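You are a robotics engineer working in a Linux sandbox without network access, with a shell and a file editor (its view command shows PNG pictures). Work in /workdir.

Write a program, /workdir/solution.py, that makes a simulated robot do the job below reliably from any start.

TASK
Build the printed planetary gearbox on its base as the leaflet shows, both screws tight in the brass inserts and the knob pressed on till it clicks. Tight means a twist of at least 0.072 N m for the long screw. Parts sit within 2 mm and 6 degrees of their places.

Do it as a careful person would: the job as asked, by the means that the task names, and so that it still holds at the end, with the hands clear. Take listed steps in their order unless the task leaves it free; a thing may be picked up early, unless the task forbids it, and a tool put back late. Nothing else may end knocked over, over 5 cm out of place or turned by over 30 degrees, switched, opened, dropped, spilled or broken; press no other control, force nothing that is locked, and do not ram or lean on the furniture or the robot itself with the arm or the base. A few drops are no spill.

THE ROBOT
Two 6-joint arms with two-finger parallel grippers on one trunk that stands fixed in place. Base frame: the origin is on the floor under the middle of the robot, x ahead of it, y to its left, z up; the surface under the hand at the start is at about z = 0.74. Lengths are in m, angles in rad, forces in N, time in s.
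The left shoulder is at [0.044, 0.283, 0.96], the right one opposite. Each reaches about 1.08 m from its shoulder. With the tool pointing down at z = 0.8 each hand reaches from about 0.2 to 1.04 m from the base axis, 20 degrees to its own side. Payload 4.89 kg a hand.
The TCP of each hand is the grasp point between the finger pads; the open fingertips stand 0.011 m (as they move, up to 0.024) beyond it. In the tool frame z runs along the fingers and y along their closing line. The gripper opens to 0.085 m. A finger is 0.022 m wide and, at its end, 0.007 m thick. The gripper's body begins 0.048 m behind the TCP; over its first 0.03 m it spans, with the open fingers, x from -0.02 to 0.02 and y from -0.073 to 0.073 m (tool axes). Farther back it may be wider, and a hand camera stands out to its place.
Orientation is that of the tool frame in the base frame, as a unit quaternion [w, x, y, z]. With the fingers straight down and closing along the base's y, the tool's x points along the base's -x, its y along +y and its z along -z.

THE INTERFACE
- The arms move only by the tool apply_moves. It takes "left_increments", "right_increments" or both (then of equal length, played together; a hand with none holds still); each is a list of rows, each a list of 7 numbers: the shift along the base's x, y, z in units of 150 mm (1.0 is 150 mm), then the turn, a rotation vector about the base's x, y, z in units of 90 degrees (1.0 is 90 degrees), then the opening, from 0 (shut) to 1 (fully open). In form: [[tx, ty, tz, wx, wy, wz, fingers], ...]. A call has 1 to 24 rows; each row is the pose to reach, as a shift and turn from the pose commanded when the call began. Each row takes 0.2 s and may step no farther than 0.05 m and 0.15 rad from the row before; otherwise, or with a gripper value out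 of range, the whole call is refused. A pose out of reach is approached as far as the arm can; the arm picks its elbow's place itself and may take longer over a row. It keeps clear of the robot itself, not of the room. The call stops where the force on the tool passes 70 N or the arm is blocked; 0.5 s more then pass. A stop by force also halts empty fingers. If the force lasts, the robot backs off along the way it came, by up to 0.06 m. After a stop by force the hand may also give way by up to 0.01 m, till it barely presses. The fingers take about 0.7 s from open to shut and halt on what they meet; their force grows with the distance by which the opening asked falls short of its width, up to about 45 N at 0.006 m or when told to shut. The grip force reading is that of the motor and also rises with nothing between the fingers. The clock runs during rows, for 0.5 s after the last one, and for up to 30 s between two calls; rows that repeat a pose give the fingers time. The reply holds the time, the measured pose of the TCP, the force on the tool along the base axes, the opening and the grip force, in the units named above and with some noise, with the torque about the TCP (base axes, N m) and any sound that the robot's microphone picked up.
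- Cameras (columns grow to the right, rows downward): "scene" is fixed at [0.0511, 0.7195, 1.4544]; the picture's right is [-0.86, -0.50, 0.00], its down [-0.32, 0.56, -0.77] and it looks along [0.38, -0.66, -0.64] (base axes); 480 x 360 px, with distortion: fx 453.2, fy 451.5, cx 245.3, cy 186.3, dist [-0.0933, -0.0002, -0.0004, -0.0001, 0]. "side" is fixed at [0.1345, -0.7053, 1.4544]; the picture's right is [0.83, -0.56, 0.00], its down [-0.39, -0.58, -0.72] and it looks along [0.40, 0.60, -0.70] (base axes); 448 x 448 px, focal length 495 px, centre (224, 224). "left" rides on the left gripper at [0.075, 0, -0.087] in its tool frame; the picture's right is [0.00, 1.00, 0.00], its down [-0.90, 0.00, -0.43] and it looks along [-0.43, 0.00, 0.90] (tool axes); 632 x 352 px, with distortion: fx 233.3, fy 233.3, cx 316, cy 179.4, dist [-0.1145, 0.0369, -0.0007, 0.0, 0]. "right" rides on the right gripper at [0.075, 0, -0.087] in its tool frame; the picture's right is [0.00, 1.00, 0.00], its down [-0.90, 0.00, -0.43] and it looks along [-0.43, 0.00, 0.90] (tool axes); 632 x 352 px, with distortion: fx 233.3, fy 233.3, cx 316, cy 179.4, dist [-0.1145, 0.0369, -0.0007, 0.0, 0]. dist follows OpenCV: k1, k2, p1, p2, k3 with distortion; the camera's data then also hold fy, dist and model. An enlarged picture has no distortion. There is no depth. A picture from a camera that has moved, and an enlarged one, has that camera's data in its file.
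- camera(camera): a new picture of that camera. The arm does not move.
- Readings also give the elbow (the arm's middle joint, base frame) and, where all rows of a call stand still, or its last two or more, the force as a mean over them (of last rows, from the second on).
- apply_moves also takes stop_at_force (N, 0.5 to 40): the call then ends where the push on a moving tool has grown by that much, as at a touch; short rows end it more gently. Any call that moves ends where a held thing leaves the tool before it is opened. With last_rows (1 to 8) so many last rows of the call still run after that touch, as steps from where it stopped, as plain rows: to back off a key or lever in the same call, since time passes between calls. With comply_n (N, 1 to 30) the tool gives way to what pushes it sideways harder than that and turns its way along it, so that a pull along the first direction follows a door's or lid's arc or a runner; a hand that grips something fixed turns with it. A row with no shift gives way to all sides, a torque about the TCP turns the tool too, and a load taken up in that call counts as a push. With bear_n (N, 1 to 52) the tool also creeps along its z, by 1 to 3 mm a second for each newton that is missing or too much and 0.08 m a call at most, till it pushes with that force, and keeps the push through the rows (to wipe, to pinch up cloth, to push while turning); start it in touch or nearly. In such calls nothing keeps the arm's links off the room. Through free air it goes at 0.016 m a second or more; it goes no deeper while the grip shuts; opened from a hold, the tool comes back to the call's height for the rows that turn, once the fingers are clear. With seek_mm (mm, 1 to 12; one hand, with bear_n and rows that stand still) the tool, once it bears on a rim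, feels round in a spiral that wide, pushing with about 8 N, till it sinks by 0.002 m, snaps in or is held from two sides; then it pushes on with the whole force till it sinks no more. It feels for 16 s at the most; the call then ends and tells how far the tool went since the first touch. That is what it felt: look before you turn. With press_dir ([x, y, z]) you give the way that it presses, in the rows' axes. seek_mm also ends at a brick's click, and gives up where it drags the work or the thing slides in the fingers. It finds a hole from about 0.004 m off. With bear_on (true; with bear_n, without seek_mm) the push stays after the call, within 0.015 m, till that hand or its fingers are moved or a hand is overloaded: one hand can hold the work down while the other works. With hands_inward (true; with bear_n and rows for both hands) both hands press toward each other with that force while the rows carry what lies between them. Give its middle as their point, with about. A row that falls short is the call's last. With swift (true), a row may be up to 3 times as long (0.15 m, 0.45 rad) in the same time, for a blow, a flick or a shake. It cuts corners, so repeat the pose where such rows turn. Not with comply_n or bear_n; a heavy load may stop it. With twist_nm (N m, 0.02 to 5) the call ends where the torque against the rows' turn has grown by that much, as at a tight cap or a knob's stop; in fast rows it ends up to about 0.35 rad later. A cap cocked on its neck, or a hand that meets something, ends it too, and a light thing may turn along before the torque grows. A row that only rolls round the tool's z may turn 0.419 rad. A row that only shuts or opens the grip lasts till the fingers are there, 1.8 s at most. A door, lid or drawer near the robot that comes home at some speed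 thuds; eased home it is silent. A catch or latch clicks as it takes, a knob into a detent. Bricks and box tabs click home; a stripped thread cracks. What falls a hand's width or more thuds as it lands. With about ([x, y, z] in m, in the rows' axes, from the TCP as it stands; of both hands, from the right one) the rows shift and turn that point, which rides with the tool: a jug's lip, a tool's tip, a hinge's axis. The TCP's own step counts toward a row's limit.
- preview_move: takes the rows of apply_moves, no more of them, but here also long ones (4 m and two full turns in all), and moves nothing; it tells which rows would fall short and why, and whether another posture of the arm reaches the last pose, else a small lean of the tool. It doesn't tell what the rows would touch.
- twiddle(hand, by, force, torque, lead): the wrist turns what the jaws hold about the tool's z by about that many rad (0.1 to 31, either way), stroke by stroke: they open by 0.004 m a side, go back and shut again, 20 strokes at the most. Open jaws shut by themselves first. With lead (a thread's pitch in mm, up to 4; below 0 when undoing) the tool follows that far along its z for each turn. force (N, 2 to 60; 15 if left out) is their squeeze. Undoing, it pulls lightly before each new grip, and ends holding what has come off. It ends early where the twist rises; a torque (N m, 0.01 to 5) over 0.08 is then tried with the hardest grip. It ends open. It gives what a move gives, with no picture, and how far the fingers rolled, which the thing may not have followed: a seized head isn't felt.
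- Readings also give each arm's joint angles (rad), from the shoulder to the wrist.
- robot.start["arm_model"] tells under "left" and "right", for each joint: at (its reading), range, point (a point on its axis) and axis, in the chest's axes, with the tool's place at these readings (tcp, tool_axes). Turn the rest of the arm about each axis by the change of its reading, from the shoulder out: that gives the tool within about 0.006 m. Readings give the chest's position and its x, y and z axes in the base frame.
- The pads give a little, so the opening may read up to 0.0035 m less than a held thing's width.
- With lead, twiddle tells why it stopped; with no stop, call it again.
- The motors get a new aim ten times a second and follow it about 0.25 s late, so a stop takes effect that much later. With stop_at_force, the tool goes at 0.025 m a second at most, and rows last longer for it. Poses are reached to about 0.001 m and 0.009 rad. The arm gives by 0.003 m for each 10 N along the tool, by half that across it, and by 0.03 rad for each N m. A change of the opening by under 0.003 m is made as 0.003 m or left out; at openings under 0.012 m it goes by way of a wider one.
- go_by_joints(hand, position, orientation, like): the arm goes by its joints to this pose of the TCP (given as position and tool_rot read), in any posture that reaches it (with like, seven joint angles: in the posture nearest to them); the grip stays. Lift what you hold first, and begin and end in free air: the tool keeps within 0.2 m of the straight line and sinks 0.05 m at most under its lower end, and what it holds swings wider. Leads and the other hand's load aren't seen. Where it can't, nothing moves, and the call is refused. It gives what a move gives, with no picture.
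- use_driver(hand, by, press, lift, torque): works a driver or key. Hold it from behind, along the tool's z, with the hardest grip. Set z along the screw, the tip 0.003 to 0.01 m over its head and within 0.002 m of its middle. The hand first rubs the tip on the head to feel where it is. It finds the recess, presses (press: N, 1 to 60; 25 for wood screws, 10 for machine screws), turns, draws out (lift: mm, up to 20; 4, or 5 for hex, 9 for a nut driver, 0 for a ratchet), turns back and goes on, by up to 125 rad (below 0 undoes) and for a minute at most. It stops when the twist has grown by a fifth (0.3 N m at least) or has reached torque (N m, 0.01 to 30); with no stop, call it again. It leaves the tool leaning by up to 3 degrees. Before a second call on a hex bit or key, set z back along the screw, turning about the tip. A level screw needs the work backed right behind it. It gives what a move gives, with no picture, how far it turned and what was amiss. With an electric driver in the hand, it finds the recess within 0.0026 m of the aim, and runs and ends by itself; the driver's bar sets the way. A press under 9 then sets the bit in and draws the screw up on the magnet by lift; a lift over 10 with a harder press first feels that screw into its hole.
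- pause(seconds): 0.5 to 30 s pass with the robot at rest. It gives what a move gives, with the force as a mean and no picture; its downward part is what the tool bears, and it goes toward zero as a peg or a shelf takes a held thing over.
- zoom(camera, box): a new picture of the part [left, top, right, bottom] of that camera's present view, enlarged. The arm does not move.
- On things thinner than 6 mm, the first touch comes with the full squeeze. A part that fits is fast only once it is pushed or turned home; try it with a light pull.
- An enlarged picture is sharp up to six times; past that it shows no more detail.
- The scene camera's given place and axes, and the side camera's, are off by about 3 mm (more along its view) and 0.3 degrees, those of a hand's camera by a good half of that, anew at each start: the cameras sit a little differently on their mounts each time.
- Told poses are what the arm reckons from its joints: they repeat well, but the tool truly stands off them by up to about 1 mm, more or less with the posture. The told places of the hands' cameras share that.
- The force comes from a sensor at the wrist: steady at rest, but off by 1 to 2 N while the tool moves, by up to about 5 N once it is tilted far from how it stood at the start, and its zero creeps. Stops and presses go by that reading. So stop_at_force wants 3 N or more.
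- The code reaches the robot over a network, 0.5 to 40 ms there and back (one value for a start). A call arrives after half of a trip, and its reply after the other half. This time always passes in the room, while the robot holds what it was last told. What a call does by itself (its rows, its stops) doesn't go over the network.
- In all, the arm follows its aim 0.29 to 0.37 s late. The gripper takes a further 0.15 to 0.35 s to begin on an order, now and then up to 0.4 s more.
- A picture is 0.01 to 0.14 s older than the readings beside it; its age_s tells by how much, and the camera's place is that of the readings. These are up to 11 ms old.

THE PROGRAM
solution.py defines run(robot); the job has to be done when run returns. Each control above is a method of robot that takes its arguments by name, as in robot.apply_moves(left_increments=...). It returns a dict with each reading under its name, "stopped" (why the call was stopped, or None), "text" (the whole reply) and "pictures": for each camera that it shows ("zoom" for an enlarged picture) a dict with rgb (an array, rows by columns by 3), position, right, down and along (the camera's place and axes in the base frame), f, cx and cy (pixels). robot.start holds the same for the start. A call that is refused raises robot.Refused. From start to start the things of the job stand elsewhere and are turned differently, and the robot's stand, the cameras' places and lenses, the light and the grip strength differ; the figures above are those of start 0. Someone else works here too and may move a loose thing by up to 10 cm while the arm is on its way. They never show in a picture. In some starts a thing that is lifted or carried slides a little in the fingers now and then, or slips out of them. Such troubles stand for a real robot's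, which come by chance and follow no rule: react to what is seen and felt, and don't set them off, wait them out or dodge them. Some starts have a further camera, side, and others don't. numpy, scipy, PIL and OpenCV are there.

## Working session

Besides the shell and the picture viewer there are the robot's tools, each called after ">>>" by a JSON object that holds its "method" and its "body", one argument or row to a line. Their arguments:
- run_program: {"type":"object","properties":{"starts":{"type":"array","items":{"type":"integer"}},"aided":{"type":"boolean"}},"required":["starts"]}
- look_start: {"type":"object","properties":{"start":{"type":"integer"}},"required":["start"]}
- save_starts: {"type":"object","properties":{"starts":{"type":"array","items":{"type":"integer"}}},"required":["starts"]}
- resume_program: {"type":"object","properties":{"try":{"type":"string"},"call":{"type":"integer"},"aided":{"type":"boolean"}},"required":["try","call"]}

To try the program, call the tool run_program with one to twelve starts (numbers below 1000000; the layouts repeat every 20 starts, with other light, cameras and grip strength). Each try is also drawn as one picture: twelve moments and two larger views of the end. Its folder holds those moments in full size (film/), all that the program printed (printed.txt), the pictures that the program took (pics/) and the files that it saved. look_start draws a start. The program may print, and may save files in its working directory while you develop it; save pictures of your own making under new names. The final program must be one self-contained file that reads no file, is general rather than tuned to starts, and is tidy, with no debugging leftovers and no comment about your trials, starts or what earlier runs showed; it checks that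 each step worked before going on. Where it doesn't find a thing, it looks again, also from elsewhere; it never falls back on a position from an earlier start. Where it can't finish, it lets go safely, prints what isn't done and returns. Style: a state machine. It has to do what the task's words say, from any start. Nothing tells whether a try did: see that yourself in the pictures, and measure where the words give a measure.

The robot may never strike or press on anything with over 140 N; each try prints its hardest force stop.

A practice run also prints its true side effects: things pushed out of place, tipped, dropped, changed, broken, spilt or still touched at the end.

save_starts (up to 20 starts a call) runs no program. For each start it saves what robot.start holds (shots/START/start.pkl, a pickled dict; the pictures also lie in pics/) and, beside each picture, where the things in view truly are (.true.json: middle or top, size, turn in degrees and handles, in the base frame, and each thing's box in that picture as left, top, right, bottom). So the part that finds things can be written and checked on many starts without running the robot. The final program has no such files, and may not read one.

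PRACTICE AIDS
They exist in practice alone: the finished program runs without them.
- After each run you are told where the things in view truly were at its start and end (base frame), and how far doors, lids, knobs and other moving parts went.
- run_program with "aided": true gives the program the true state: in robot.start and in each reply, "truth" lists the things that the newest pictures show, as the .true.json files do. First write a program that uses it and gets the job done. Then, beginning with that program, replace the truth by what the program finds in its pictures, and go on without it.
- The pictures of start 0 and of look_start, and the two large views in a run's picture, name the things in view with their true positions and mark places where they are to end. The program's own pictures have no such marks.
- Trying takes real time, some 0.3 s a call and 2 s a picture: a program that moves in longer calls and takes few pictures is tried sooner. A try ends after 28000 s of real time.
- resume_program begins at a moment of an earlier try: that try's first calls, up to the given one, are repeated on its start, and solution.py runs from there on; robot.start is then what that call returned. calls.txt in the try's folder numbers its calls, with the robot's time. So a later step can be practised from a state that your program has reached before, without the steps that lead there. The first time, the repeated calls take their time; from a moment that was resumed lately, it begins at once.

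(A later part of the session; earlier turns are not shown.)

```bash
cd /workdir && cat src/j_build.py
```

```text
# ---------------------------------------------------------------- the job

HOVER = 0.075
TOOTH = np.pi / 6
BIT = UP * 5 * MM      # the bit's point in the driver's frame
THREAD = 4 * MM        # how far a screw sinks until it is tight
PECKS = 9              # tries to get a part in before it is measured anew
PATIENCE = 9           # troubles in one step before the job is given up


def grip_styles(kind):
    """The ways in which the pads may lie on a thing, the plainest first: cost, and the tool in the thing's frame."""
    full, tip, styles = kind.middle[2] - kind.tips, tip_length(kind.width), []
    for angle in np.arange(-24, 25) * 0.125:
        margins = [0.011] + [margin for margin in (0.007, 0.0045, 0.003, 0.0016) if angle]
        for margin, side in sorted({(margin, side * (margin < 0.011)) for margin in margins for side in (-1, 1)}):
            depth = full if margin == 0.011 else min(full, margin)
            tool = pose(kind.middle) @ lean(angle) @ DOWN @ shift(side * (0.011 - margin), 0, depth - tip)
            beyond = max(kind.tips - carry(tool, [(-0.011, 0, tip), (0.011, 0, tip)])[:, 2].min(), 0)
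            if abs(angle) > 1.6:   # it will be put down and gripped anew in any case
                beyond = 5 * MM
            unseen = angle < 0 and not kind.stands   # the camera could not tell where a rod's end is
            styles.append((10 * abs(angle) + 0.6 * beyond / MM + 0.5 * (0.011 / margin - 1) + 3 * unseen, tool))
    return sorted(styles, key=lambda style: style[0])


def grip_frames(thing):
    """The thing's pose, turned about its axis in the ways in which the jaws can close on it."""
    kind, place = thing.kind, thing.place
    if kind in (RING, COVER, DRIVER):
        angles = np.arange(0, 2 * np.pi, kind.period if tilt_of(place) < 0.5 else np.pi / 2)
    else:
        angles = np.arange(24) * np.pi / 12 + np.arctan2(place[2, 1], place[2, 0]) * (tilt_of(place) > 0.01)
    return [frame for frame in (place @ spin(angle) for angle in angles) if abs(frame[2, 1]) < 0.4]


def grip_width(kind):
    return max(kind.width + (12 if kind.period else 8) * MM, 14 * MM)


def free_width(kind):
    return max(kind.width + 5 * MM, 12.5 * MM)


def drawn_back(tool, height):
    return shift(z=height) @ tool @ shift(z=-0.05)


class Builder(Bench):
    """The state machine. Each state is a method that returns the name of the next state."""

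    def __init__(self, robot):
        super().__init__(robot)
        self.index = 0
        self.troubles = 0
        self.part = None       # the thing being worked with
        self.approach = None   # the tool pose that grips it
        self.goal = None       # its pose when it is home
        self.early = 0.0       # how far above that the hand has to let it go
        self.entrance = None   # its pose just before it goes in
        self.failed = []       # hands and tool poses that did not work in this step
        self.slack_screws = []
        self.steadying = False

    @property
    def step(self):
        return STEPS[min(self.index, len(STEPS) - 1)]

    @property
    def sure(self):
        """The share of the part's edges that must agree with the pictures. If it is hard to find, less will do."""
        return self.part.kind.sure * max(1 - 0.1 * self.troubles, 0.7)

    def run(self, state="survey"):
        while state:
            try:
                state = getattr(self, state)()
            except (Trouble, self.robot.Refused) as trouble:
                print(f"{self.step.name}: {trouble}")
                self.troubles += 1
                state = "recover" if self.troubles < PATIENCE else "give_up"

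    # ------------------------------------------------------------ learning the table

    def survey(self):
        self.right.rise(max(SURVEY_HEIGHT - self.right.aim[2, 3], 0), 0.04)
        survey = self.take_survey(0.03 * (self.troubles % 3))
        bases, self.fixtures = survey.find(BASE), {}
        driver = self.find_driver(survey)
        self.find_fixtures(survey)
        if not bases or len(self.fixtures) < 3:
            raise Trouble("the base or a stand of the kit is not to be seen")
        self.base = Thing(BASE, bases[0])
        self.find_things(survey, driver, [])
        self.calibrate(self.right)
        for view in survey.views:
            view.correct(self.right.mount)
        self.find_things(survey, driver, [*CARRIERS, PLANET, RING, SUN, COVER, KNOB])
        self.calibrate(self.left)
        self.first_survey, self.first_room, self.troubles = survey, self.room, 0
        return "choose"

    def search(self):
        part, aside = self.part, 0.04 * (self.troubles % 3 == 2)
        if part.kind is DRIVER:
            part.place = self.find_driver(self.take_survey(aside))
        else:
            part.place = self.hunt(part, aside, self.sure)
        part.lost = False
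        return "choose"

    # ------------------------------------------------------------ taking a part

    def distrust(self, hand, tool):
        """The cost of trying again what has failed."""
        return sum(2 + 5 * (np.linalg.norm(tool - other) < 0.5) for failer, other in self.failed
                   if failer is hand and apart(tool, other) < 0.05)

    def best_grasp(self, thing, hands, near=None):
        """The cost, hand and tool pose of the best way to grip a thing."""
        relief, width, frames = self.relief(thing), grip_width(thing.kind), grip_frames(thing)
        seat = pointing_down(self.seat_of(self.step)[:3, 3] + UP * (thing.kind.tips + 0.024))
        handicaps = {hand: 2 * (hand is not self.hand) + (hand is self.left) + 20 * (not relief.allows(hand, seat))
                     for hand in hands}
        best = np.inf, None, None
        for style_cost, style in grip_styles(thing.kind):
            if style_cost > best[0]:
                break
            for frame, hand in itertools.product(frames, hands):
                tool = frame @ style
                cost = style_cost + 10 * abs(frame[2, 1]) + handicaps[hand]
                if tool[2, 2] > -0.45 or cost > best[0]:
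                    continue
                cost += hand.strain(tool) + self.distrust(hand, tool)
                cost += 0 if near is None else 8 * np.linalg.norm(tool - near)
                if cost < best[0] and hand.reaches(tool @ shift(z=-HOVER)) and relief.allows(hand, tool):
                    cost += max(relief.cramp(hand, tool @ shift(z=-back), width) for back in (0, 0.015, 0.04))
                    best = min(best, (cost, hand, tool), key=lambda option: option[0])
        return best

    def choose(self):
        """Picks the part for the step, and the hand and the grip that suit it best."""
        if self.index == len(STEPS):
            return "finish"
        kind = self.step.kind
        if not any(thing.kind is kind for thing in self.loose):
            self.loose.append(Thing(kind, shift(*self.base.top[:2], TABLE), lost=True))
        parts = [thing for thing in self.loose if thing.kind is kind]
        parts = [thing for thing in parts if thing.has_fallen] or parts
        self.part = next((thing for thing in parts if thing.lost), None)
        if self.part:
            return "search"
        plans, hands = [], [self.right] if kind is DRIVER else [self.left, self.right]
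        for thing in parts:
            flips = int(kind.either_way and tilt_of(thing.place) > 1.2)
            for thing.place in [thing.place] + [thing.place @ shift(z=kind.height) @ lean(np.pi)] * flips:
                plans.append((*self.best_grasp(thing, hands), thing, thing.place))
        _, hand, self.approach, self.part, self.part.place = min(plans, key=lambda plan: plan[0])
        if hand is None:
            self.part.lost = True
            raise Trouble("no hand reaches it")
        self.use(hand)
        return "pick"

    def measure_part(self):
        """Measures the part from above and from where the hand will come."""
        hand, part, kind = self.hand, self.part, self.part.kind
        is_tilted = tilt_of(part.place) > 0.2
        in_hole = not kind.stands and tilt_of(part.place) < 0.5
        blinds, relief = self.blinds() if in_hole else [], self.relief(part)
        margin = 0.7 * (kind.size if is_tilted else kind.width) + 0.015
        views = [self.look_at(part.top if in_hole else part.centre, hand.heading(self.approach), margin, blinds=blinds)]
        self.travel(hand, self.approach @ shift(z=-HOVER))
        views.append(hand.look(part.middle, margin + min(kind.height, 0.08) / 6, blinds))
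        if in_hole:
            found = locate(kind, views, part.place, doubts(5, 0.7, 0.02, 0.1 if kind.period else 0))
        elif kind.stands:
            doubt = doubts(5, 2, 0.3, 0.1) if is_tilted else doubts(5, 0.7, 0.3, 0.1 if kind.period else 0)
            found = locate(kind, views, part.place, doubt)
        else:
            found = trace(kind, views, relief, part.centre, np.arctan2(part.place[1, 2], part.place[0, 2]))
        if kind.stands and found.share < min(kind.sure + 0.15, PLAIN):
            other = rummage(kind, views, part.centre, relief.grounds(part.centre, kind.size / 2))
            found = other if other.beats(found) else found
        has_gone = kind.stands and fit(kind.shape, views[-1:], found.place, doubts(0.3, 0.3)).share < self.sure / 2
        if has_gone or found.share < self.sure or not self.is_unclaimed(part, carry(found.place, UP * kind.height / 2)):
            part.lost = True
            raise Trouble("it is not where it was")
        place = found.place
        part.place = upright(place @ pose(kind.middle)) @ pose(-kind.middle) if tilt_of(place) < 0.1 else place
        if kind.teeth:
            part.place = to_tooth(kind, views, part.place)

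    def pick(self):
        hand, part, kind = self.hand, self.part, self.part.kind
        hand.opening = grip_width(kind)
        self.failed.append((hand, self.approach))
        self.measure_part()
        self.failed.pop()
        tool = self.best_grasp(part, [hand], self.approach)[2]
        if tool is None or np.linalg.norm(tool - self.approach) > 0.5:
            raise Trouble("it does not lie as it seemed to")
        self.failed.append((hand, tool))
        if not kind.stands and tilt_of(part.place) > 1:
            tool = shift(z=-1.5 * MM) @ tool   # the fingertips must touch the ground to get under a rod's middle
        hull = carry(inverse(tool) @ part.place, kind.hull)
        near = tool @ shift(z=-min(tip_length(kind.width) - hull[:, 2].min() + 4 * MM, HOVER))
        if not hand.go(near):
            raise Trouble("the hand did not get to it")
        hand.settle(near, UP * tip_length(kind.width), 0.5 * MM)
        if not hand.go(shift(*(hand.aim - near)[:2, 3]) @ tool, step=3 * MM, stop_at_force=5):
            if np.linalg.norm((hand.tool - tool)[:3, 3]) > 1.8 * MM:
                raise Trouble("the fingers met something")
        hand.set_fingers(kind.width - 3 * MM if kind is BEARING else 0)
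        if not max(kind.width - 4 * MM, hand.opening + 1.5 * MM) < hand.width < kind.width + 2 * MM:
            part.lost = True
            raise Trouble("the fingers did not close on it")
        self.failed.pop()
        hand.take(part)
        hand.rise(0.04 if kind.stands else 0.075, 8 * MM)
        hand.measure_grasp()
        return "carry"

    # ------------------------------------------------------------ building it in

    def seat_of(self, step):
        if step.kind is DRIVER:
            return self.fixtures[BLOCK].place
        x, y = np.multiply(PINS[step.spot] if step.kind is PLANET else step.spot, MM)
        if step.kind is PLANET:
            x, y, _ = carry(inverse(self.base.place) @ self.last(*CARRIERS).place, (x, y, 0))
        return self.base.place @ shift(x, y, step.seat)

    def turns_at(self, step):
        """The poses at its seat that the step's part may take. Gears are turned so that their teeth mesh."""
        seat, kind = self.seat_of(step), step.kind
        first, pitch = 0, kind.period if kind in (RING, COVER, DRIVER) else np.pi / 24
        if kind in (PLANET, MIDDLE_CARRIER, SUN):
            driven = yaw_of(inverse(self.base.place) @ self.last(*CARRIERS).place)
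            first, pitch = (TOOTH / 2 - 2 * driven if kind is PLANET else 4 * driven), TOOTH
        return [seat @ spin(first + angle) for angle in np.arange(0, 2 * np.pi - 1e-6, pitch)]

    def best_goal(self, goals, slack, extra_cost):
        """Of poses for the held part the one that suits the hand best: cost, pose, and how early to let go."""
        hand, relief, best = self.hand, self.relief(), (np.inf, None, 0)
        for goal, early in itertools.product(goals, np.linspace(0, slack, 6)):
            tool = shift(z=early) @ goal @ inverse(hand.grasp)
            cost = hand.strain(tool) + 6 * early / slack + extra_cost(goal) + self.distrust(hand, tool)
            if cost < best[0] and hand.reaches(shift(z=0.1) @ tool) and relief.allows(hand, tool):
                cost += relief.cramp(hand, shift(z=0.5 * MM) @ tool, free_width(self.part.kind))
                best = min(best, (cost, goal, early), key=lambda option: option[0])
        return best

    def awkwardness(self, goal):
        """The middle carrier's pins are kept away from the dowels; the driver goes back as it stood."""
        if self.part.kind is MIDDLE_CARRIER:
            return 8 * abs(wrap(yaw_of(inverse(self.base.place) @ goal) - np.pi / 4 - np.pi / 6, np.pi / 3))
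        if self.part.kind is DRIVER:
            return 10 * abs(yaw_of(inverse(self.part.place) @ goal))
        return 0

    def measure_carrier(self, view):
        top, count = self.last(*CARRIERS), self.step.spot
        shape = top.kind.shape
        for pin in range(count):
            shape = shape.plus(PLANET.shape, np.r_[PINS[pin], 0] * MM + UP * (top.kind.height - 11 * MM))
        top.place = locate(top.kind, [view], top.place, doubts(2, 0.1, 0.002, 0.5), 2 * MM, shape).place
        for pin in range(count):
            self.built[pin - count].place = self.seat_of(STEPS[self.index - count + pin])

    def dowel_drift(self, view):
        """How far the dowels' tops stand from where they would if the dowels did not lean in their holes."""
        view.blinds += [thing.blind for thing in (self.base, *self.built) if thing.kind in (BASE, RING)]
        drifts = []
        for dowel in (thing for thing in self.built if thing.kind is DOWEL):
            found = fit(DOWEL.shape, [view], dowel.place, doubts(0.1, 0.3, 0.02), pivot=UP * 0.01)
            drifts.append((carry(found.place, UP * DOWEL.height) - dowel.top)[:2] * (found.share > DOWEL.sure))
        return np.mean(drifts, axis=0)

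    def measure_block(self):
        block = self.fixtures[BLOCK]
        found = locate(BLOCK, [self.hand.look_past(block.top, 0.07)], block.place, doubts(3, 0, 0, 0.04), 8 * MM)
        if found.share < BLOCK.sure:
            block.lost = True
            raise Trouble("the block is not where it was")
        block.place = found.place
< truncated lines 287-320 >
...ool pose, turned about the axis of the part that is held."""
        pivot = pose((tool @ self.hand.grasp)[:3, 3])
        return pivot @ spin(angle) @ inverse(pivot) @ tool

    def insert(self):
        """Lowers the part. Where it is stopped, it is eased in or lifted a little and tried close by."""
        hand, step = self.hand, self.step
        above = self.entrance @ inverse(hand.grasp)
        hand.go(shift(z=max((hand.aim - above)[2, 3], 0)) @ above, step=0.02)
        if not hand.go(above, step=5 * MM, stop_at_force=5):
            raise Trouble("it met something on the way down")
        hand.settle(above, hand.grasp[:3, 3], 0.35 * MM)
        depth = self.early - (5 * MM if self.early == 0 or step.press else 2 * MM)
        home = aim = shift(*(hand.aim - above)[:2, 3], depth) @ self.goal @ inverse(hand.grasp)
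        for attempt in range(PECKS):
            hand.go(aim, step=1.5 * MM, stop_at_force=5)
            enough = min(self.early + (1.3 + attempt) * MM, step.slack)
            if (hand.held - self.goal)[2, 3] < (step.slack + 0.15 * MM * attempt if step.press else enough):
                return "release"
            if step.press and attempt % 2 == 0:
                hand.bear(10, 4)
                hand.go(hand.tool)
            elif step.twist and attempt % 2 == 0:
                leaning = shift(z=(hand.tool - aim)[2, 3] - 1 * MM) @ aim
                hand.play([self.turned(leaning, step.twist * np.sin(t)) for t in np.linspace(0, 2 * np.pi, 24)])
            else:
                hand.rise(3 * MM)
                angle, radius = 2.4 * attempt + self.troubles, (0.7 + 0.08 * attempt) * (1 + self.troubles / 5) * MM
                aside = shift(radius * np.cos(angle), radius * np.sin(angle))
                aim = aside @ self.turned(home, np.sin(2 * attempt) / 70)
                hand.go(shift(z=(hand.aim - aim)[2, 3]) @ aim)
        raise Trouble("it does not go in")

    def let_go(self, place):
        hand = self.hand
        hand.load.place, hand.load = place, None
        hand.set_fingers(free_width(self.part.kind))
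        hand.rise(0.03, 8 * MM)

    def release(self):
        self.let_go(self.goal)
        return "press" if self.step.press else "check"

    def press(self):
        """Pushes the part home with the fingertips. A bearing stuck on its pocket's rim is stirred by its shaft."""
        hand, part = self.hand, self.part
        hand.opening = 12.5 * MM
        down = pointing_down(part.top + UP * tip_length(hand.opening), hand.heading(hand.aim))
        hand.go(shift(z=0.03) @ down, shift(z=9 * MM) @ down, step=8 * MM)
        for radius in (1.5 * MM, 2.2 * MM, None):
            hand.go(shift(z=-5 * MM) @ down, step=1.5 * MM, stop_at_force=5)
            hand.bear(self.step.press)
            if part.kind is KNOB and "snap" not in hand.heard:
                hand.bear(50)
            if part.kind is KNOB or radius is None or (hand.tool - down)[2, 3] < 1.4 * MM:
                break
            hand.go(shift(z=6.5 * MM) @ down, step=4 * MM)
            if self.built:
                hand.set_fingers(0)
                hand.stir(radius)
                hand.set_fingers(12.5 * MM)
        hand.go(shift(z=0.03) @ down, step=0.01)
        return "check"

    def number_pins(self, carrier):
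        """The last planet leaves the fingers the least room, so it gets the pin that is farthest from the dowels."""
        dowels, last_pin = [thing for thing in self.built if thing.kind is DOWEL], shift(*np.multiply(PINS[-1], MM))
        carrier.place = max((carrier.place @ spin(turns * carrier.kind.period) for turns in range(3)),
                            key=lambda place: min(apart(place @ last_pin, dowel.place) for dowel in dowels))

    def check(self):
        """Makes sure that the part is home, from other sides too if the first look leaves a doubt."""
        hand, part, kind = self.hand, self.part, self.part.kind
        margin, blinds = 0.65 * kind.width + 0.015, self.blinds()
        play = 5 if kind is DRIVER else 1   # the driver may lean in its block
        doubt = doubts(0.3 * play ** 2, 3, 0.02, 0.3 if kind.period else 0)
        hand.rise(0.03)
        views = [hand.look(part.top, margin, blinds)]
        for yaw in (0.8, -0.8, None):
            place, share, _ = locate(kind, views, part.place, doubt, 2 * MM * play)
            is_low = abs((place - part.place)[2, 3]) < 1.6 * MM * play
            is_plain = len(views) > 1 or apart(place, part.place) < MM * play   # one view may take height for shift
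            if share > 0.6 * kind.sure and is_low and is_plain and tilt_of(place) < 0.07:
                break
            if yaw is None:
                part.lost = True
                raise Trouble("it does not sit in its place")
            views.append(self.look_at(part.top, yaw, margin, 0.0, blinds))
            doubt[:2] = 1 * MM * play
        if kind in (*CARRIERS, DRIVER):
            part.place = upright(place @ pose(kind.middle)) @ pose(-kind.middle)
        if kind is MIDDLE_CARRIER:
            self.number_pins(part)
        if kind is DRIVER:
            return "check_screws"
        if kind is SCREW:
            self.slack_screws.append(part)
        self.loose.remove(part)
        self.built.append(part)
        return "advance"

    def advance(self):
        self.index, self.troubles, self.failed = self.index + 1, 0, []
        self.left.heard = self.right.heard = ""
        return "choose"

    def lower_to(self, place, early=0.0):
        """Stands the held part at a pose and lets it go, unless something is in the way."""
        hand = self.hand
        tool = shift(z=early) @ place @ inverse(hand.grasp)
        self.failed.append((hand, tool))
        self.hover(hand, shift(z=0.02) @ tool)
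        hand.go(shift(z=-2 * MM) @ tool, step=3 * MM, stop_at_force=4)
        if (hand.tool - tool)[2, 3] > 0.015:
            raise Trouble("there is something in the way")
        self.failed.pop()
        self.let_go(place)

    def set_down(self):
        """Puts the part on a free spot to be gripped anew: a rod lying, any other as upright as the hand can."""
        hand, part = self.hand, self.part
        frame = hand.grasp @ spin(np.arctan2(-hand.grasp[1, 0], hand.grasp[1, 1]))
        leaning = np.arctan2(frame[2, 0], -frame[2, 2])
        tilts = np.arange(0, abs(leaning) + 0.01, 0.15) if part.kind.stands else [np.pi / 2]
        goals = [spin(yaw) @ lean(np.copysign(tilt, leaning)) @ inverse(frame) @ hand.grasp
                 for tilt in tilts for yaw in np.arange(12) * np.pi / 6]
        goals = [shift(z=TABLE - carry(goal, part.kind.hull)[:, 2].min()) @ goal for goal in goals]
        options = [self.best_goal([shift(*spot[:2]) @ goal for goal in goals], 5 * MM,
                                  lambda goal: 9 * (tilt_of(goal) + tilt_of(goal) ** 2))
                   for spot in self.relief().free_spots((0.42, 0.05 * hand.side), 4)]
        _, goal, early = min(enumerate(options), key=lambda option: option[0] + option[1][0])[1]
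        if goal is None:
            raise Trouble("there is no place to put it down")
        self.lower_to(goal, early)
        part.lost, self.troubles = tilt_of(goal) > 0.2, self.troubles + 1
        return "choose" if self.troubles < PATIENCE else "give_up"

    # ------------------------------------------------------------ tightening

    def withdraw_driver(self):
        hand = self.right
        self.hover(hand, shift(z=0.1) @ self.part.place @ inverse(hand.grasp))

    def steady(self):
        """Stands the left hand's shut fingers on the base plate, so that the driver cannot spin the gearbox."""
        hand, relief, options = self.left, self.relief(), []
        toward = unit((hand.shoulder - self.base.top) * (1, 1, 0) + (0, 0.3, 0))
        spots = carry(self.base.place, [(x * MM, y * MM, 0.01) for x in (-49, 49) for y in (-24, 0, 24)])
        for spot, heading, angle in itertools.product(spots, np.arange(24) * np.pi / 12, (0.5, 0.6, 0.75)):
            tool = pose(spot) @ spin(heading) @ lean(-angle) @ DOWN @ shift(-0.011, 0, -tip_length(0))
            away, handy = -spin(heading)[:3, 0] @ (spot - self.base.top), -spin(heading)[:3, 0] @ toward
            if away > 0.02 and handy > 0.2 and hand.reaches(drawn_back(tool, 0.06)) and relief.allows(hand, tool):
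                cost = relief.cramp(hand, shift(z=2 * MM) @ tool, 0) + self.distrust(hand, tool)
                lever = min(apart(pose(spot), screw.place) for screw in self.slack_screws)
                options.append((cost - 40 * (away + lever) - 4 * handy + 3 * abs(angle - 0.6), tool))
        if not options:
            raise Trouble("the left hand cannot hold the base")
        tool, hand.opening = min(options, key=lambda option: option[0])[1], FULL_WIDTH
        stance = inverse(self.base.place) @ tool
        self.withdraw_driver()
        self.steadying = True
        self.failed.append((hand, tool))
        self.hover(hand, drawn_back(tool, 0.06))
        self.measure_stack(hand)
        tool, hand.opening = self.base.place @ stance, 0
        if hand.go(drawn_back(tool, 0.01), shift(z=0.01) @ tool, step=0.01, stop_at_force=6):
            hand.go(shift(z=-5 * MM) @ tool, step=2 * MM, stop_at_force=5)
        if np.linalg.norm((hand.tool - tool)[:3, 3]) > 4 * MM:
            raise Trouble("the left hand did not get to the base plate")
        self.failed.pop()
        return "drive"

    def stop_steadying(self):
        if self.steadying:
            hand = self.left
            if self.right.load:
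                self.withdraw_driver()
            hand.go(shift(z=0.01) @ hand.tool, drawn_back(hand.tool, 0.06), step=0.01)
            self.park(hand)
            self.steadying = False

    def run_screw(self, head):
        """Sets the bit in the recess and pushes, which starts the driver. Returns whether its clutch has clicked."""
        hand = self.right
        hand.go(shift(z=-0.015) @ hand.aim, step=1.5 * MM, stop_at_force=4)
        hand.bear(6)
        hand.heard = ""
        if carry(hand.held, BIT)[2] > head[2] - 1.2 * MM:   # it stands on the head, so the recess must be felt for
            hand.go(shift(z=5 * MM) @ hand.tool)
            hand.read(self.robot.use_driver(hand=hand.name, by=60, press=14, lift=4, torque=0.3))
            hand.aim = hand.tool
            return "click" in hand.heard
        for force in (13, 14, 14, 14, 16, 18):
            hand.bear(force)
            if "click" in hand.heard:
                return carry(hand.held, BIT)[2] < head[2] - THREAD
        return False

    def draw_bit(self, idle_twist):
        """Draws the bit out. The twist that is left would wedge it in the recess, so that is rolled off first."""
        hand = self.right
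        hand.go(hand.tool)
        for _ in range(8):
            if abs(hand.twist - idle_twist) < 0.06:
                break
            hand.go(self.turned(hand.aim, 0.06 * (hand.twist - idle_twist)))
        hand.rise(0.03, 0.01)

    def drive(self):
        """Tightens a screw. The driver's camera side is turned away from the hand that steadies."""
        hand, screw = self.right, self.slack_screws[0]
        self.left.bear(22, bear_on=True)
        bearing = spin(yaw_of(pointing_down((0, 0, 0), np.pi / 2) @ hand.grasp)) @ pose(-BIT)
        self.hover(hand, pose(screw.top + UP * 0.03) @ bearing @ inverse(hand.grasp))
        hand.measure_grasp()
        self.measure_stack(hand)
        found = locate(SCREW, [hand.look_past(screw.top, 0.025)], screw.place, doubts(1, 0.3), 2 * MM, SCREW_HEAD)
        head = carry(found.place, UP * SCREW.height) if found.share > SCREW.sure else screw.top
        above = pose(head + UP * 5 * MM) @ bearing @ inverse(hand.grasp)
        if not hand.go(shift(z=0.02) @ above, above, step=5 * MM, stop_at_force=6):
            raise Trouble("the bit met something")
        hand.settle(above, carry(hand.grasp, BIT), 0.4 * MM)
        idle_twist = hand.twist
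        is_tight = self.run_screw(head)
        self.draw_bit(idle_twist)
        if not is_tight:
            raise Trouble("the driver did not run the screw tight")
        self.slack_screws.remove(screw)
        if not self.slack_screws:
            self.stop_steadying()
        return "carry"

    def check_screws(self):
        """Makes sure, in slanting views from two sides, that both heads have come down on the cover."""
        screws, blinds = [thing for thing in self.built if thing.kind is SCREW], [self.last(COVER).blind]
        self.hand.opening, views = FULL_WIDTH, []
        for yaw in (0.8, -0.8):
            self.go_over(self.last(SUN).top, yaw, -0.01)
            self.measure_stack(self.hand)
            views.append([self.hand.look(screw.top, 0.02, blinds) for screw in screws])
        for screw, sights in zip(screws, zip(*views)):
            raised, sunk = (fit(SCREW_HEAD, sights, shift(z=-depth) @ screw.place, doubts(0.5, 0.7))
                            for depth in (0, THREAD))
            if raised.beats(sunk) and screw not in self.slack_screws:
                self.slack_screws.append(screw)
        if self.slack_screws:
            raise Trouble("a screw is not down")
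        return "advance"

    # ------------------------------------------------------------ when things go wrong, and the end

    def back_off(self):
        """Gets the hands out of touch with the work."""
        hand, step = self.hand, self.step
        self.left.rest()
        self.right.rest()
        if hand.load:
            hand.rise(max(TABLE + step.seat + step.entry + 5 * MM - hand.held[2, 3], 0), 4 * MM)
        else:
            hand.set_fingers(max(hand.opening, grip_width(step.kind)))
            hand.go(hand.aim @ shift(z=-0.04), step=0.01)
        self.stop_steadying()

    def recover(self):
        if self.first_survey is None:
            return "survey"
        self.back_off()
        block = self.fixtures[BLOCK]
        if self.base.lost:
            self.move_stack(self.find_anew(self.base, self.stack_shape(), self.deck().top))
        if block.lost:
            block.place = self.find_anew(block, BLOCK.shape, block.top)
        if self.hand.load:
            return "set_down" if self.troubles % 3 == 0 and self.part.kind.stands else "carry"
        return "choose"

    def give_up(self):
        """Puts what is held back where it came from, or else on a free spot."""
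        if self.troubles > PATIENCE + 3:
            return "report"
        if self.first_survey is not None:
            self.back_off()
        if self.hand.load and self.troubles > PATIENCE:
            return "set_down"
        if self.hand.load:
            self.lower_to(self.part.place)
        return "finish"

    def finish(self):
        self.park(self.hand)
        return "report"

    def report(self):
        left = [step.name for step in STEPS[self.index:]]
        print("Not done: " + "; ".join(left) if left else "The gearbox is built.")


def run(robot):
    Builder(robot).run()
```

```bash
cd /workdir && sed -n 280,325p src/j_build.py; cat src/h_steps.py; cat src/f_hand.py
```

```text
    def measure_block(self):
        block = self.fixtures[BLOCK]
        found = locate(BLOCK, [self.hand.look_past(block.top, 0.07)], block.place, doubts(3, 0, 0, 0.04), 8 * MM)
        if found.share < BLOCK.sure:
            block.lost = True
            raise Trouble("the block is not where it was")
        block.place = found.place

    def carry(self):
        """Holds the part over its place, so far back that the camera sees both, and measures both."""
        hand, step, kind = self.hand, self.step, self.part.kind
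        leaning = np.arccos(np.clip(-hand.grasp[2, 2], -1, 1))
        if kind is DRIVER and self.slack_screws and leaning < 0.12:
            return "drive" if self.steadying else "steady"
        cost, self.goal, self.early = self.best_goal(self.turns_at(step), 0.85 * step.slack, self.awkwardness)
        is_askew = leaning > 0.6   # the hand will then hide the gearbox from its camera
        if kind is not DRIVER and leaning > 0.1 and (cost > 25 or is_askew and (kind.teeth or kind.period)):
            return "set_down"
        if self.goal is None:
            raise Trouble("the hand does not reach its place")
        if is_askew:
            self.go_over(self.deck().top, 0.0, 0.04)
            self.measure_stack(hand)
        over = shift(z=step.entry + 0.045) @ self.goal @ inverse(hand.grasp)
        self.hover(hand, over @ shift(-min(kind.width / 2 + 11 * MM, 0.04)), shift(z=0.03) @ over)
        hand.measure_grasp()
        drift = 0, 0
        if kind is DRIVER:
            self.measure_block()
        elif not is_askew:
            view = self.measure_stack(hand)
            if kind is PLANET:
                self.measure_carrier(view)
            elif kind in (RING, COVER):
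                drift = self.dowel_drift(view)
        self.goal = min(self.turns_at(step), key=lambda goal: np.linalg.norm(goal - self.goal))
        self.entrance = shift(*drift, step.entry + 3 * MM) @ self.goal
        return "insert"

    def turned(self, tool, angle):
        """A tool pose, turned about the axis of the part that is held."""
        pivot = pose((tool @ self.hand.grasp)[:3, 3])
        return pivot @ spin(angle) @ inverse(pivot) @ tool

    def insert(self):
        """Lowers the part. Where it is stopped, it is eased in or lifted a little and tried close by."""
# ---------------------------------------------------------------- the leaflet

class Step:
    """One part to build in. Heights are in mm.

    seat: how high its lower end stands over the table when it is home
    entry: how far above its seat it may first touch
    slack: how far above its seat it is in far enough to be let go
    spot: where it stands on the base, or the number of a carrier's pin
    twist: how far (rad) it may be turned to and fro to make it go in
    press: the force (N) that pushes it home
    """

    def __init__(self, name, kind, seat, entry, slack, spot=(0, 0), twist=0.0, press=0.0):
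        self.name, self.kind, self.spot, self.twist, self.press = name, kind, spot, twist, press
        self.seat, self.entry, self.slack = seat * MM, entry * MM, slack * MM


def planets(stage, seat):
    return [Step(f"planet {pin + 1} of stage {stage}", PLANET, seat, 11, 6, pin) for pin in range(3)]


STEPS = [
    Step("the bearing in the base", BEARING, 26, 4, 2.3, press=15),
    Step("the output carrier", OUTPUT_CARRIER, 17, 16, 5),
    *planets(1, 41),
    *(Step(f"dowel {n + 1}", DOWEL, 10, 20, 11, spot) for n, spot in enumerate(DOWEL_HOLES)),
    Step("the lower ring", RING, 30, 58, 5),
    Step("the middle carrier", MIDDLE_CARRIER, 41, 12, 6, twist=0.25),
    *planets(2, 62),
    Step("the upper ring", RING, 54, 34, 5),
    Step("the sun gear", SUN, 62, 12, 6, twist=0.25),
    Step("the cover", COVER, 78, 26, 2),
    Step("the bearing in the cover", BEARING, 82, 22, 2.3, press=15),
    *(Step(f"screw {n + 1}", SCREW, 29, 57, 20, spot) for n, spot in enumerate(INSERTS)),
    Step("the screws tightened and the driver back in its block", DRIVER, 0, 64, 10),
    Step("the knob", KNOB, 93, 11, 6, press=38),
]


# ---------------------------------------------------------------- the hands

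DOWN = pose(rotation=np.diag([-1.0, 1.0, -1.0]))
CAMERA_SEAT = pose((0.075, 0, -0.087)) @ lean(-0.445) @ spin(np.pi / 2)
FULL_WIDTH = 0.085
UPPER_ARM, FOREARM = 0.425, 0.392
GIVE = 0.3 * MM   # for each newton along the tool


class Trouble(Exception):
    """Something did not go as planned."""


def tip_length(width):
    """How far the fingertips stand beyond the TCP at this opening."""
    return np.sqrt(0.0575 ** 2 - (width / 2 - 0.0055) ** 2) - 0.033


def pointing_down(position, yaw=0.0):
    return pose(position) @ spin(yaw) @ DOWN


def finger_shape(width):
    """The fingers as they block the camera's sight, in the tool's frame."""
    half, tip = width / 2 / MM, tip_length(width) / MM
    shape = Shape()
    for side in (-1, 1):
        shape.box(11.5, 4.2, tip - 38, tip + 0.5, (0, side * (half + 3.5)))
        shape.box(9, 4, tip - 38, tip - 5, (0, side * (half + 10)))
        shape.box(18, 16, tip - 70, tip - 37, (0, side * (half + 14)))
    return shape


def hand_points(width):
    """Points on the hand's surface in the tool's frame, each with the relative margin it needs."""
    half, tip = width / 2, tip_length(width)
    rows = [(x, half + y, tip, 1) for x in np.linspace(-0.011, 0.011, 6) for y in (0, 0.0035, 0.007)]
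    rows += [(x, half + 0.013, tip - 0.006, 1) for x in np.linspace(-0.008, 0.008, 5)]
    rows += [(x, half + y, tip - 0.02, 1) for x in (-0.011, 0, 0.011) for y in (0, 0.007, 0.014)]
    rows += [(x, half + y, tip - 0.04, 1.5) for x in (-0.016, 0, 0.016) for y in (0, 0.012, 0.025)]
    rows += [(x, y, -0.048, 2) for x in (-0.02, 0, 0.02) for y in (0.01, 0.035)]
    rows += [(x, 0.07, -0.07 + 0.45 * width, 2) for x in (-0.013, 0.013)]
    rows += [(x, y, -0.074, 2) for x in (-0.062, -0.04, 0.065, 0.085) for y in (0.005, 0.023)]
    rows += [(0.102, y, -0.088, 2) for y in (0.005, 0.023)]
    rows += [(0.04 * np.cos(a), 0.04 * np.sin(a), z, 2) for a in (0.3, 1.1, 2.0, 2.8) for z in (-0.095, -0.19)]
    rows = np.array(rows)
    return np.vstack([rows, rows * (1, -1, 1, 1)])


class Hand:
    """One arm with its gripper and its camera."""

    def __init__(self, robot, name):
        self.robot, self.name = robot, name
        self.side = 1 if name == "left" else -1
        self.load = None         # the thing that is held
        self.grasp = None        # its pose in the tool's frame, as last measured
        self.first_grasp = None  # the same when it was gripped or had last moved in the fingers
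        self.heard = ""
        self.bias = np.zeros(3)  # from the position that is read to the one that goes with the pictures
        self.read(robot.start)
        self.aim, self.opening = self.tool, FULL_WIDTH
        self.shoulder = np.add(robot.start["chest position"], robot.start["arm_model"][name]["point"][0])
        self.lens = robot.start["pictures"][name]
        self.mount = np.zeros(7)

    @property
    def held(self):
        return self.tool @ self.grasp

    def read(self, reply):
        w, x, y, z = reply[self.name + "_tool_rot"]
        self.tool = pose(reply[self.name + "_position"] + self.bias, Rotation.from_quat([x, y, z, w]).as_matrix())
        self.width = reply[self.name + "_width"]
        self.force = np.array(reply.get(self.name + "_mean force", reply[self.name + "_force"]))
        self.twist = reply[self.name + "_torque"][2]
        self.heard += str(reply.get("heard") or "")
        if self.load and self.width < max(self.opening + 1.5 * MM, 0.4 * self.load.kind.width):
            self.load.place = shift(z=TABLE - self.held[2, 3]) @ self.held
            self.load.lost = self.load.has_fallen = True
            self.load, self.aim = None, self.tool
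            raise Trouble("it slipped out of the fingers")

    def rest(self):
        """Waits a moment and goes on from where the tool then stands."""
        self.read(self.robot.pause(seconds=0.5))
        self.aim = self.tool

    def take(self, thing):
        """Notes that the fingers have closed on a thing, which centres it between them."""
        self.load, grasp = thing, inverse(self.tool) @ thing.place
        self.grasp = self.first_grasp = shift(y=-carry(grasp, thing.kind.middle)[1]) @ grasp

    def heading(self, tool):
        """The tool's yaw, counted so that it runs through the wrist's range without a jump."""
        middle = -0.5 * self.side
        return middle + wrap(yaw_of(tool @ DOWN) - middle)

    def strain(self, tool):
        """The cost of rolling the wrist away from its easiest heading."""
        return 0.5 * abs(self.heading(tool) + 0.3 * self.side)

    def joints(self, tool):
        """For a tool pose: the direction across the arm's plane, the first wrist joint, and its place in the plane."""
        centre = carry(tool, -0.242 * UP)
        x, y, _ = centre - self.shoulder
        pan = np.arctan2(y, x) + self.side * np.arcsin(min(0.134 / np.hypot(x, y), 1))
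        across = np.array([-np.sin(pan), np.cos(pan), 0])
        wrist = centre - 0.1 * unit(np.cross(tool[:3, 2], across))
        return across, wrist, (wrist - self.shoulder) @ np.cross(across, UP), wrist[2] - self.shoulder[2]

    def reaches(self, tool):
        """Whether the arm gets to a pose, clear of the trunk and of the other arm in its parking place."""
        across, _, out, up = self.joints(tool)
        roll = np.arccos(np.clip(-tool[:3, 0] @ unit(np.cross(tool[:3, 2], across)), -1, 1))
        x, y, _ = carry(tool, [(0, 0, 0), (0, 0, -0.242)]).T
        return (0.155 < np.hypot(out, up) < 0.805 and out > 0.06 and abs(tool[:3, 2] @ across) < 0.85 and roll < 2.7
                and x.min() > 0.19 and (-self.side * y < 0.21 + np.maximum(x - 0.3, 0)).all())

    def arm_points(self, tool):
        """Points under the wrist's housings and the forearm for a tool pose, with their relative margins."""
        across, wrist, out, up = self.joints(tool)
        ahead, distance = np.cross(across, UP), np.hypot(out, up)
        cosine = (UPPER_ARM ** 2 + distance ** 2 - FOREARM ** 2) / (2 * UPPER_ARM * distance)
        slope = np.arctan2(up, out) + np.arccos(np.clip(cosine, -1, 1))
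        elbow = self.shoulder + UPPER_ARM * (np.cos(slope) * ahead + np.sin(slope) * UP)
        end, centre = wrist + self.side * 0.13 * across, carry(tool, -0.242 * UP)
        points = [end + 0.085 * unit(grid(1, 0.5) - 0.6 * UP)]
        for start, stop, aside, radius in ((end, (end + elbow) / 2, across, 0.07), (wrist, centre, across, 0.05),
                                           (wrist, end + self.side * 0.04 * across, ahead, 0.055)):
            axis = np.linspace(start, stop, 2 + int(np.linalg.norm(stop - start) / 0.035))
            points += [axis + radius * (np.sin(angle) * aside - np.cos(angle) * UP) for angle in np.linspace(-1, 1, 5)]
        return np.pad(np.vstack(points), ((0, 0), (0, 1)), constant_values=2)

    def body_points(self, tool, width):
        """Points on the hand and under the arm for a tool pose, with their relative margins."""
        rows = hand_points(width)
        return np.vstack([np.column_stack([carry(tool, rows[:, :3]), rows[:, 3]]), self.arm_points(tool)])

    def line(self, start, goal, step=0.04):
        """Poses from one tool pose to another, at most a step apart."""
        yaws = np.array([self.heading(start), self.heading(goal)])
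        leans = np.array([swing(-start[:3, 2]), swing(-goal[:3, 2])])
        places = np.array([start[:3, 3], goal[:3, 3]])
        angle = abs(yaws[1] - yaws[0]) + np.linalg.norm(leans[1] - leans[0])
        count = max(1, int(np.ceil(max(np.linalg.norm(places[1] - places[0]) / step, angle / 0.135))))
        return [pose(mix @ places, turn(mix @ leans)) @ spin(mix @ yaws) @ DOWN
                for mix in np.linspace((1, 0), (0, 1), count + 1)[1:]]

    def play(self, poses, **options):
        """Moves the tool through the poses. Returns whether it got through without being stopped."""
        while poses:
            batch = poses[:24]
            rows = [[*((p[:3, 3] - self.aim[:3, 3]) / 0.15), *(turn_vector(p @ inverse(self.aim)) / (np.pi / 2)),
                     self.opening / FULL_WIDTH] for p in batch]
            reply = self.robot.apply_moves(**{self.name + "_increments": np.array(rows).tolist()}, **options)
            self.read(reply)
            if not reply["stopped"]:
                self.aim, poses = batch[-1], poses[24:]
                if poses and np.linalg.norm((self.tool - self.aim)[:3, 3]) > 0.025:   # the arm has fallen short
                    self.rest()
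                    return False
                continue
            nearest = int(np.argmin([np.linalg.norm(p - self.tool) for p in batch]))
            if "held thing" in reply["stopped"]:
                # Fingers that only stood on something have left it; a true loss shows in their width.
                poses = poses[nearest:]
                self.rest()
            else:
                self.aim = shift(z=(self.tool - batch[nearest])[2, 3]) @ batch[nearest]
                return False
        return True

    def go(self, *goals, step=0.04, **options):
        """Moves along straight lines through the goals and comes to rest. Returns whether it got there."""
        poses = [self.aim]
        for goal in goals:
            poses += self.line(poses[-1], goal, step)
        arrived = self.play(poses[1:] + poses[-1:] * 2, **options)
        error = self.tool - self.aim
        distance, angle, force = map(np.linalg.norm, (error[:3, 3], error[:3, :3], self.force))
        if distance > 1.5 * (MM + GIVE * force) or angle > 0.025 + force / 100:
            self.aim = self.tool
        return arrived and distance < 12 * MM

    def rise(self, height, step=0.02):
        return self.go(shift(z=height) @ self.aim, step=step)

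    def bear(self, force, rows=8, **options):
        """Lets the tool creep down until it pushes with the force."""
        self.play([self.aim] * rows, bear_n=force, press_dir=[0, 0, -1], **options)
        self.aim = shift(z=-GIVE * max(self.force[2], 0)) @ self.tool

    def stir(self, radius):
        """Takes the tool twice round in a small level circle and back to its middle."""
        circle = [shift(radius * np.cos(angle), radius * np.sin(angle)) for angle in np.linspace(0, 4 * np.pi, 21)]
        self.play([offset @ self.aim for offset in circle] + [self.aim] * 3)

    def set_fingers(self, width):
        self.opening = min(width, FULL_WIDTH)
        self.play([self.aim] * 3)

    def settle(self, goal, point, tolerance, tries=6):
        """Nudges the tool until a point of its frame stands, seen from above, where the goal has it."""
        wanted = carry(goal, point)
        for attempt in range(tries):
            error = wanted - carry(self.tool, point)
            if np.hypot(*error[:2]) < tolerance * (1 + attempt / 6) or error[2] < -1.8 * MM:
                return
            aim = pose(0.7 * error) @ self.aim
            self.play([shift(z=2 * MM) @ aim, aim, aim, aim])

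    def look(self, points, margin, blinds=()):
        """An enlarged picture of one or more points, with a margin around them."""
        lens, size = self.lens, np.array(self.lens["rgb"].shape[1::-1])
        local = carry(inverse(self.tool @ CAMERA_SEAT), np.atleast_2d(points))
        low, high = ((local[:, :2] - margin) / local[:, 2:]).min(0), ((local[:, :2] + margin) / local[:, 2:]).max(0)
        half = size / np.clip((size / (high - low)).min() / lens["f"], 1.3, 6) / 2
        ray = (low + high) / 2
        focal = lens["f"] * (1 + np.dot(lens.get("dist", (0, 0))[:2], (ray @ ray, (ray @ ray) ** 2)))
        middle = np.clip(ray * focal + (lens["cx"], lens["cy"]), half, size - half)
        box = [*(middle - half).tolist(), *(middle + half).tolist()]
        picture = self.robot.zoom(camera=self.name, box=box)["pictures"]["zoom"]
        drift = (camera_pose(picture) @ inverse(CAMERA_SEAT) - self.tool)[:3, 3]
        self.bias, self.tool, self.aim = self.bias + drift, pose(drift) @ self.tool, pose(drift) @ self.aim
        return View(picture, self.mount, [(finger_shape(self.width), self.tool), *blinds])

    def look_past(self, points, margin):
        """An enlarged picture of something beyond the thing that is held."""
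        return self.look(points, margin, [(self.load.kind.shape, self.held)] if self.load else [])

    def measure_grasp(self):
        """Measures how the held thing sits in the fingers; it may have slid or turned in them."""
        kind, hull = self.load.kind, self.load.kind.hull
        ends = [hull[hull[:, 2] > 0.2], hull[hull[:, 2] < 0.125]] if kind is DRIVER else [hull]
        views = [self.look(carry(self.held, points), 9 * MM) for points in ends]
        found, has_moved = fit_held(kind, views, self.tool, self.first_grasp)
        if found.share < 0.75 * kind.sure:
            raise Trouble("it is not clear how it sits in the fingers")
        self.grasp = inverse(self.tool) @ found.place
        if has_moved:
            self.first_grasp = self.grasp
```

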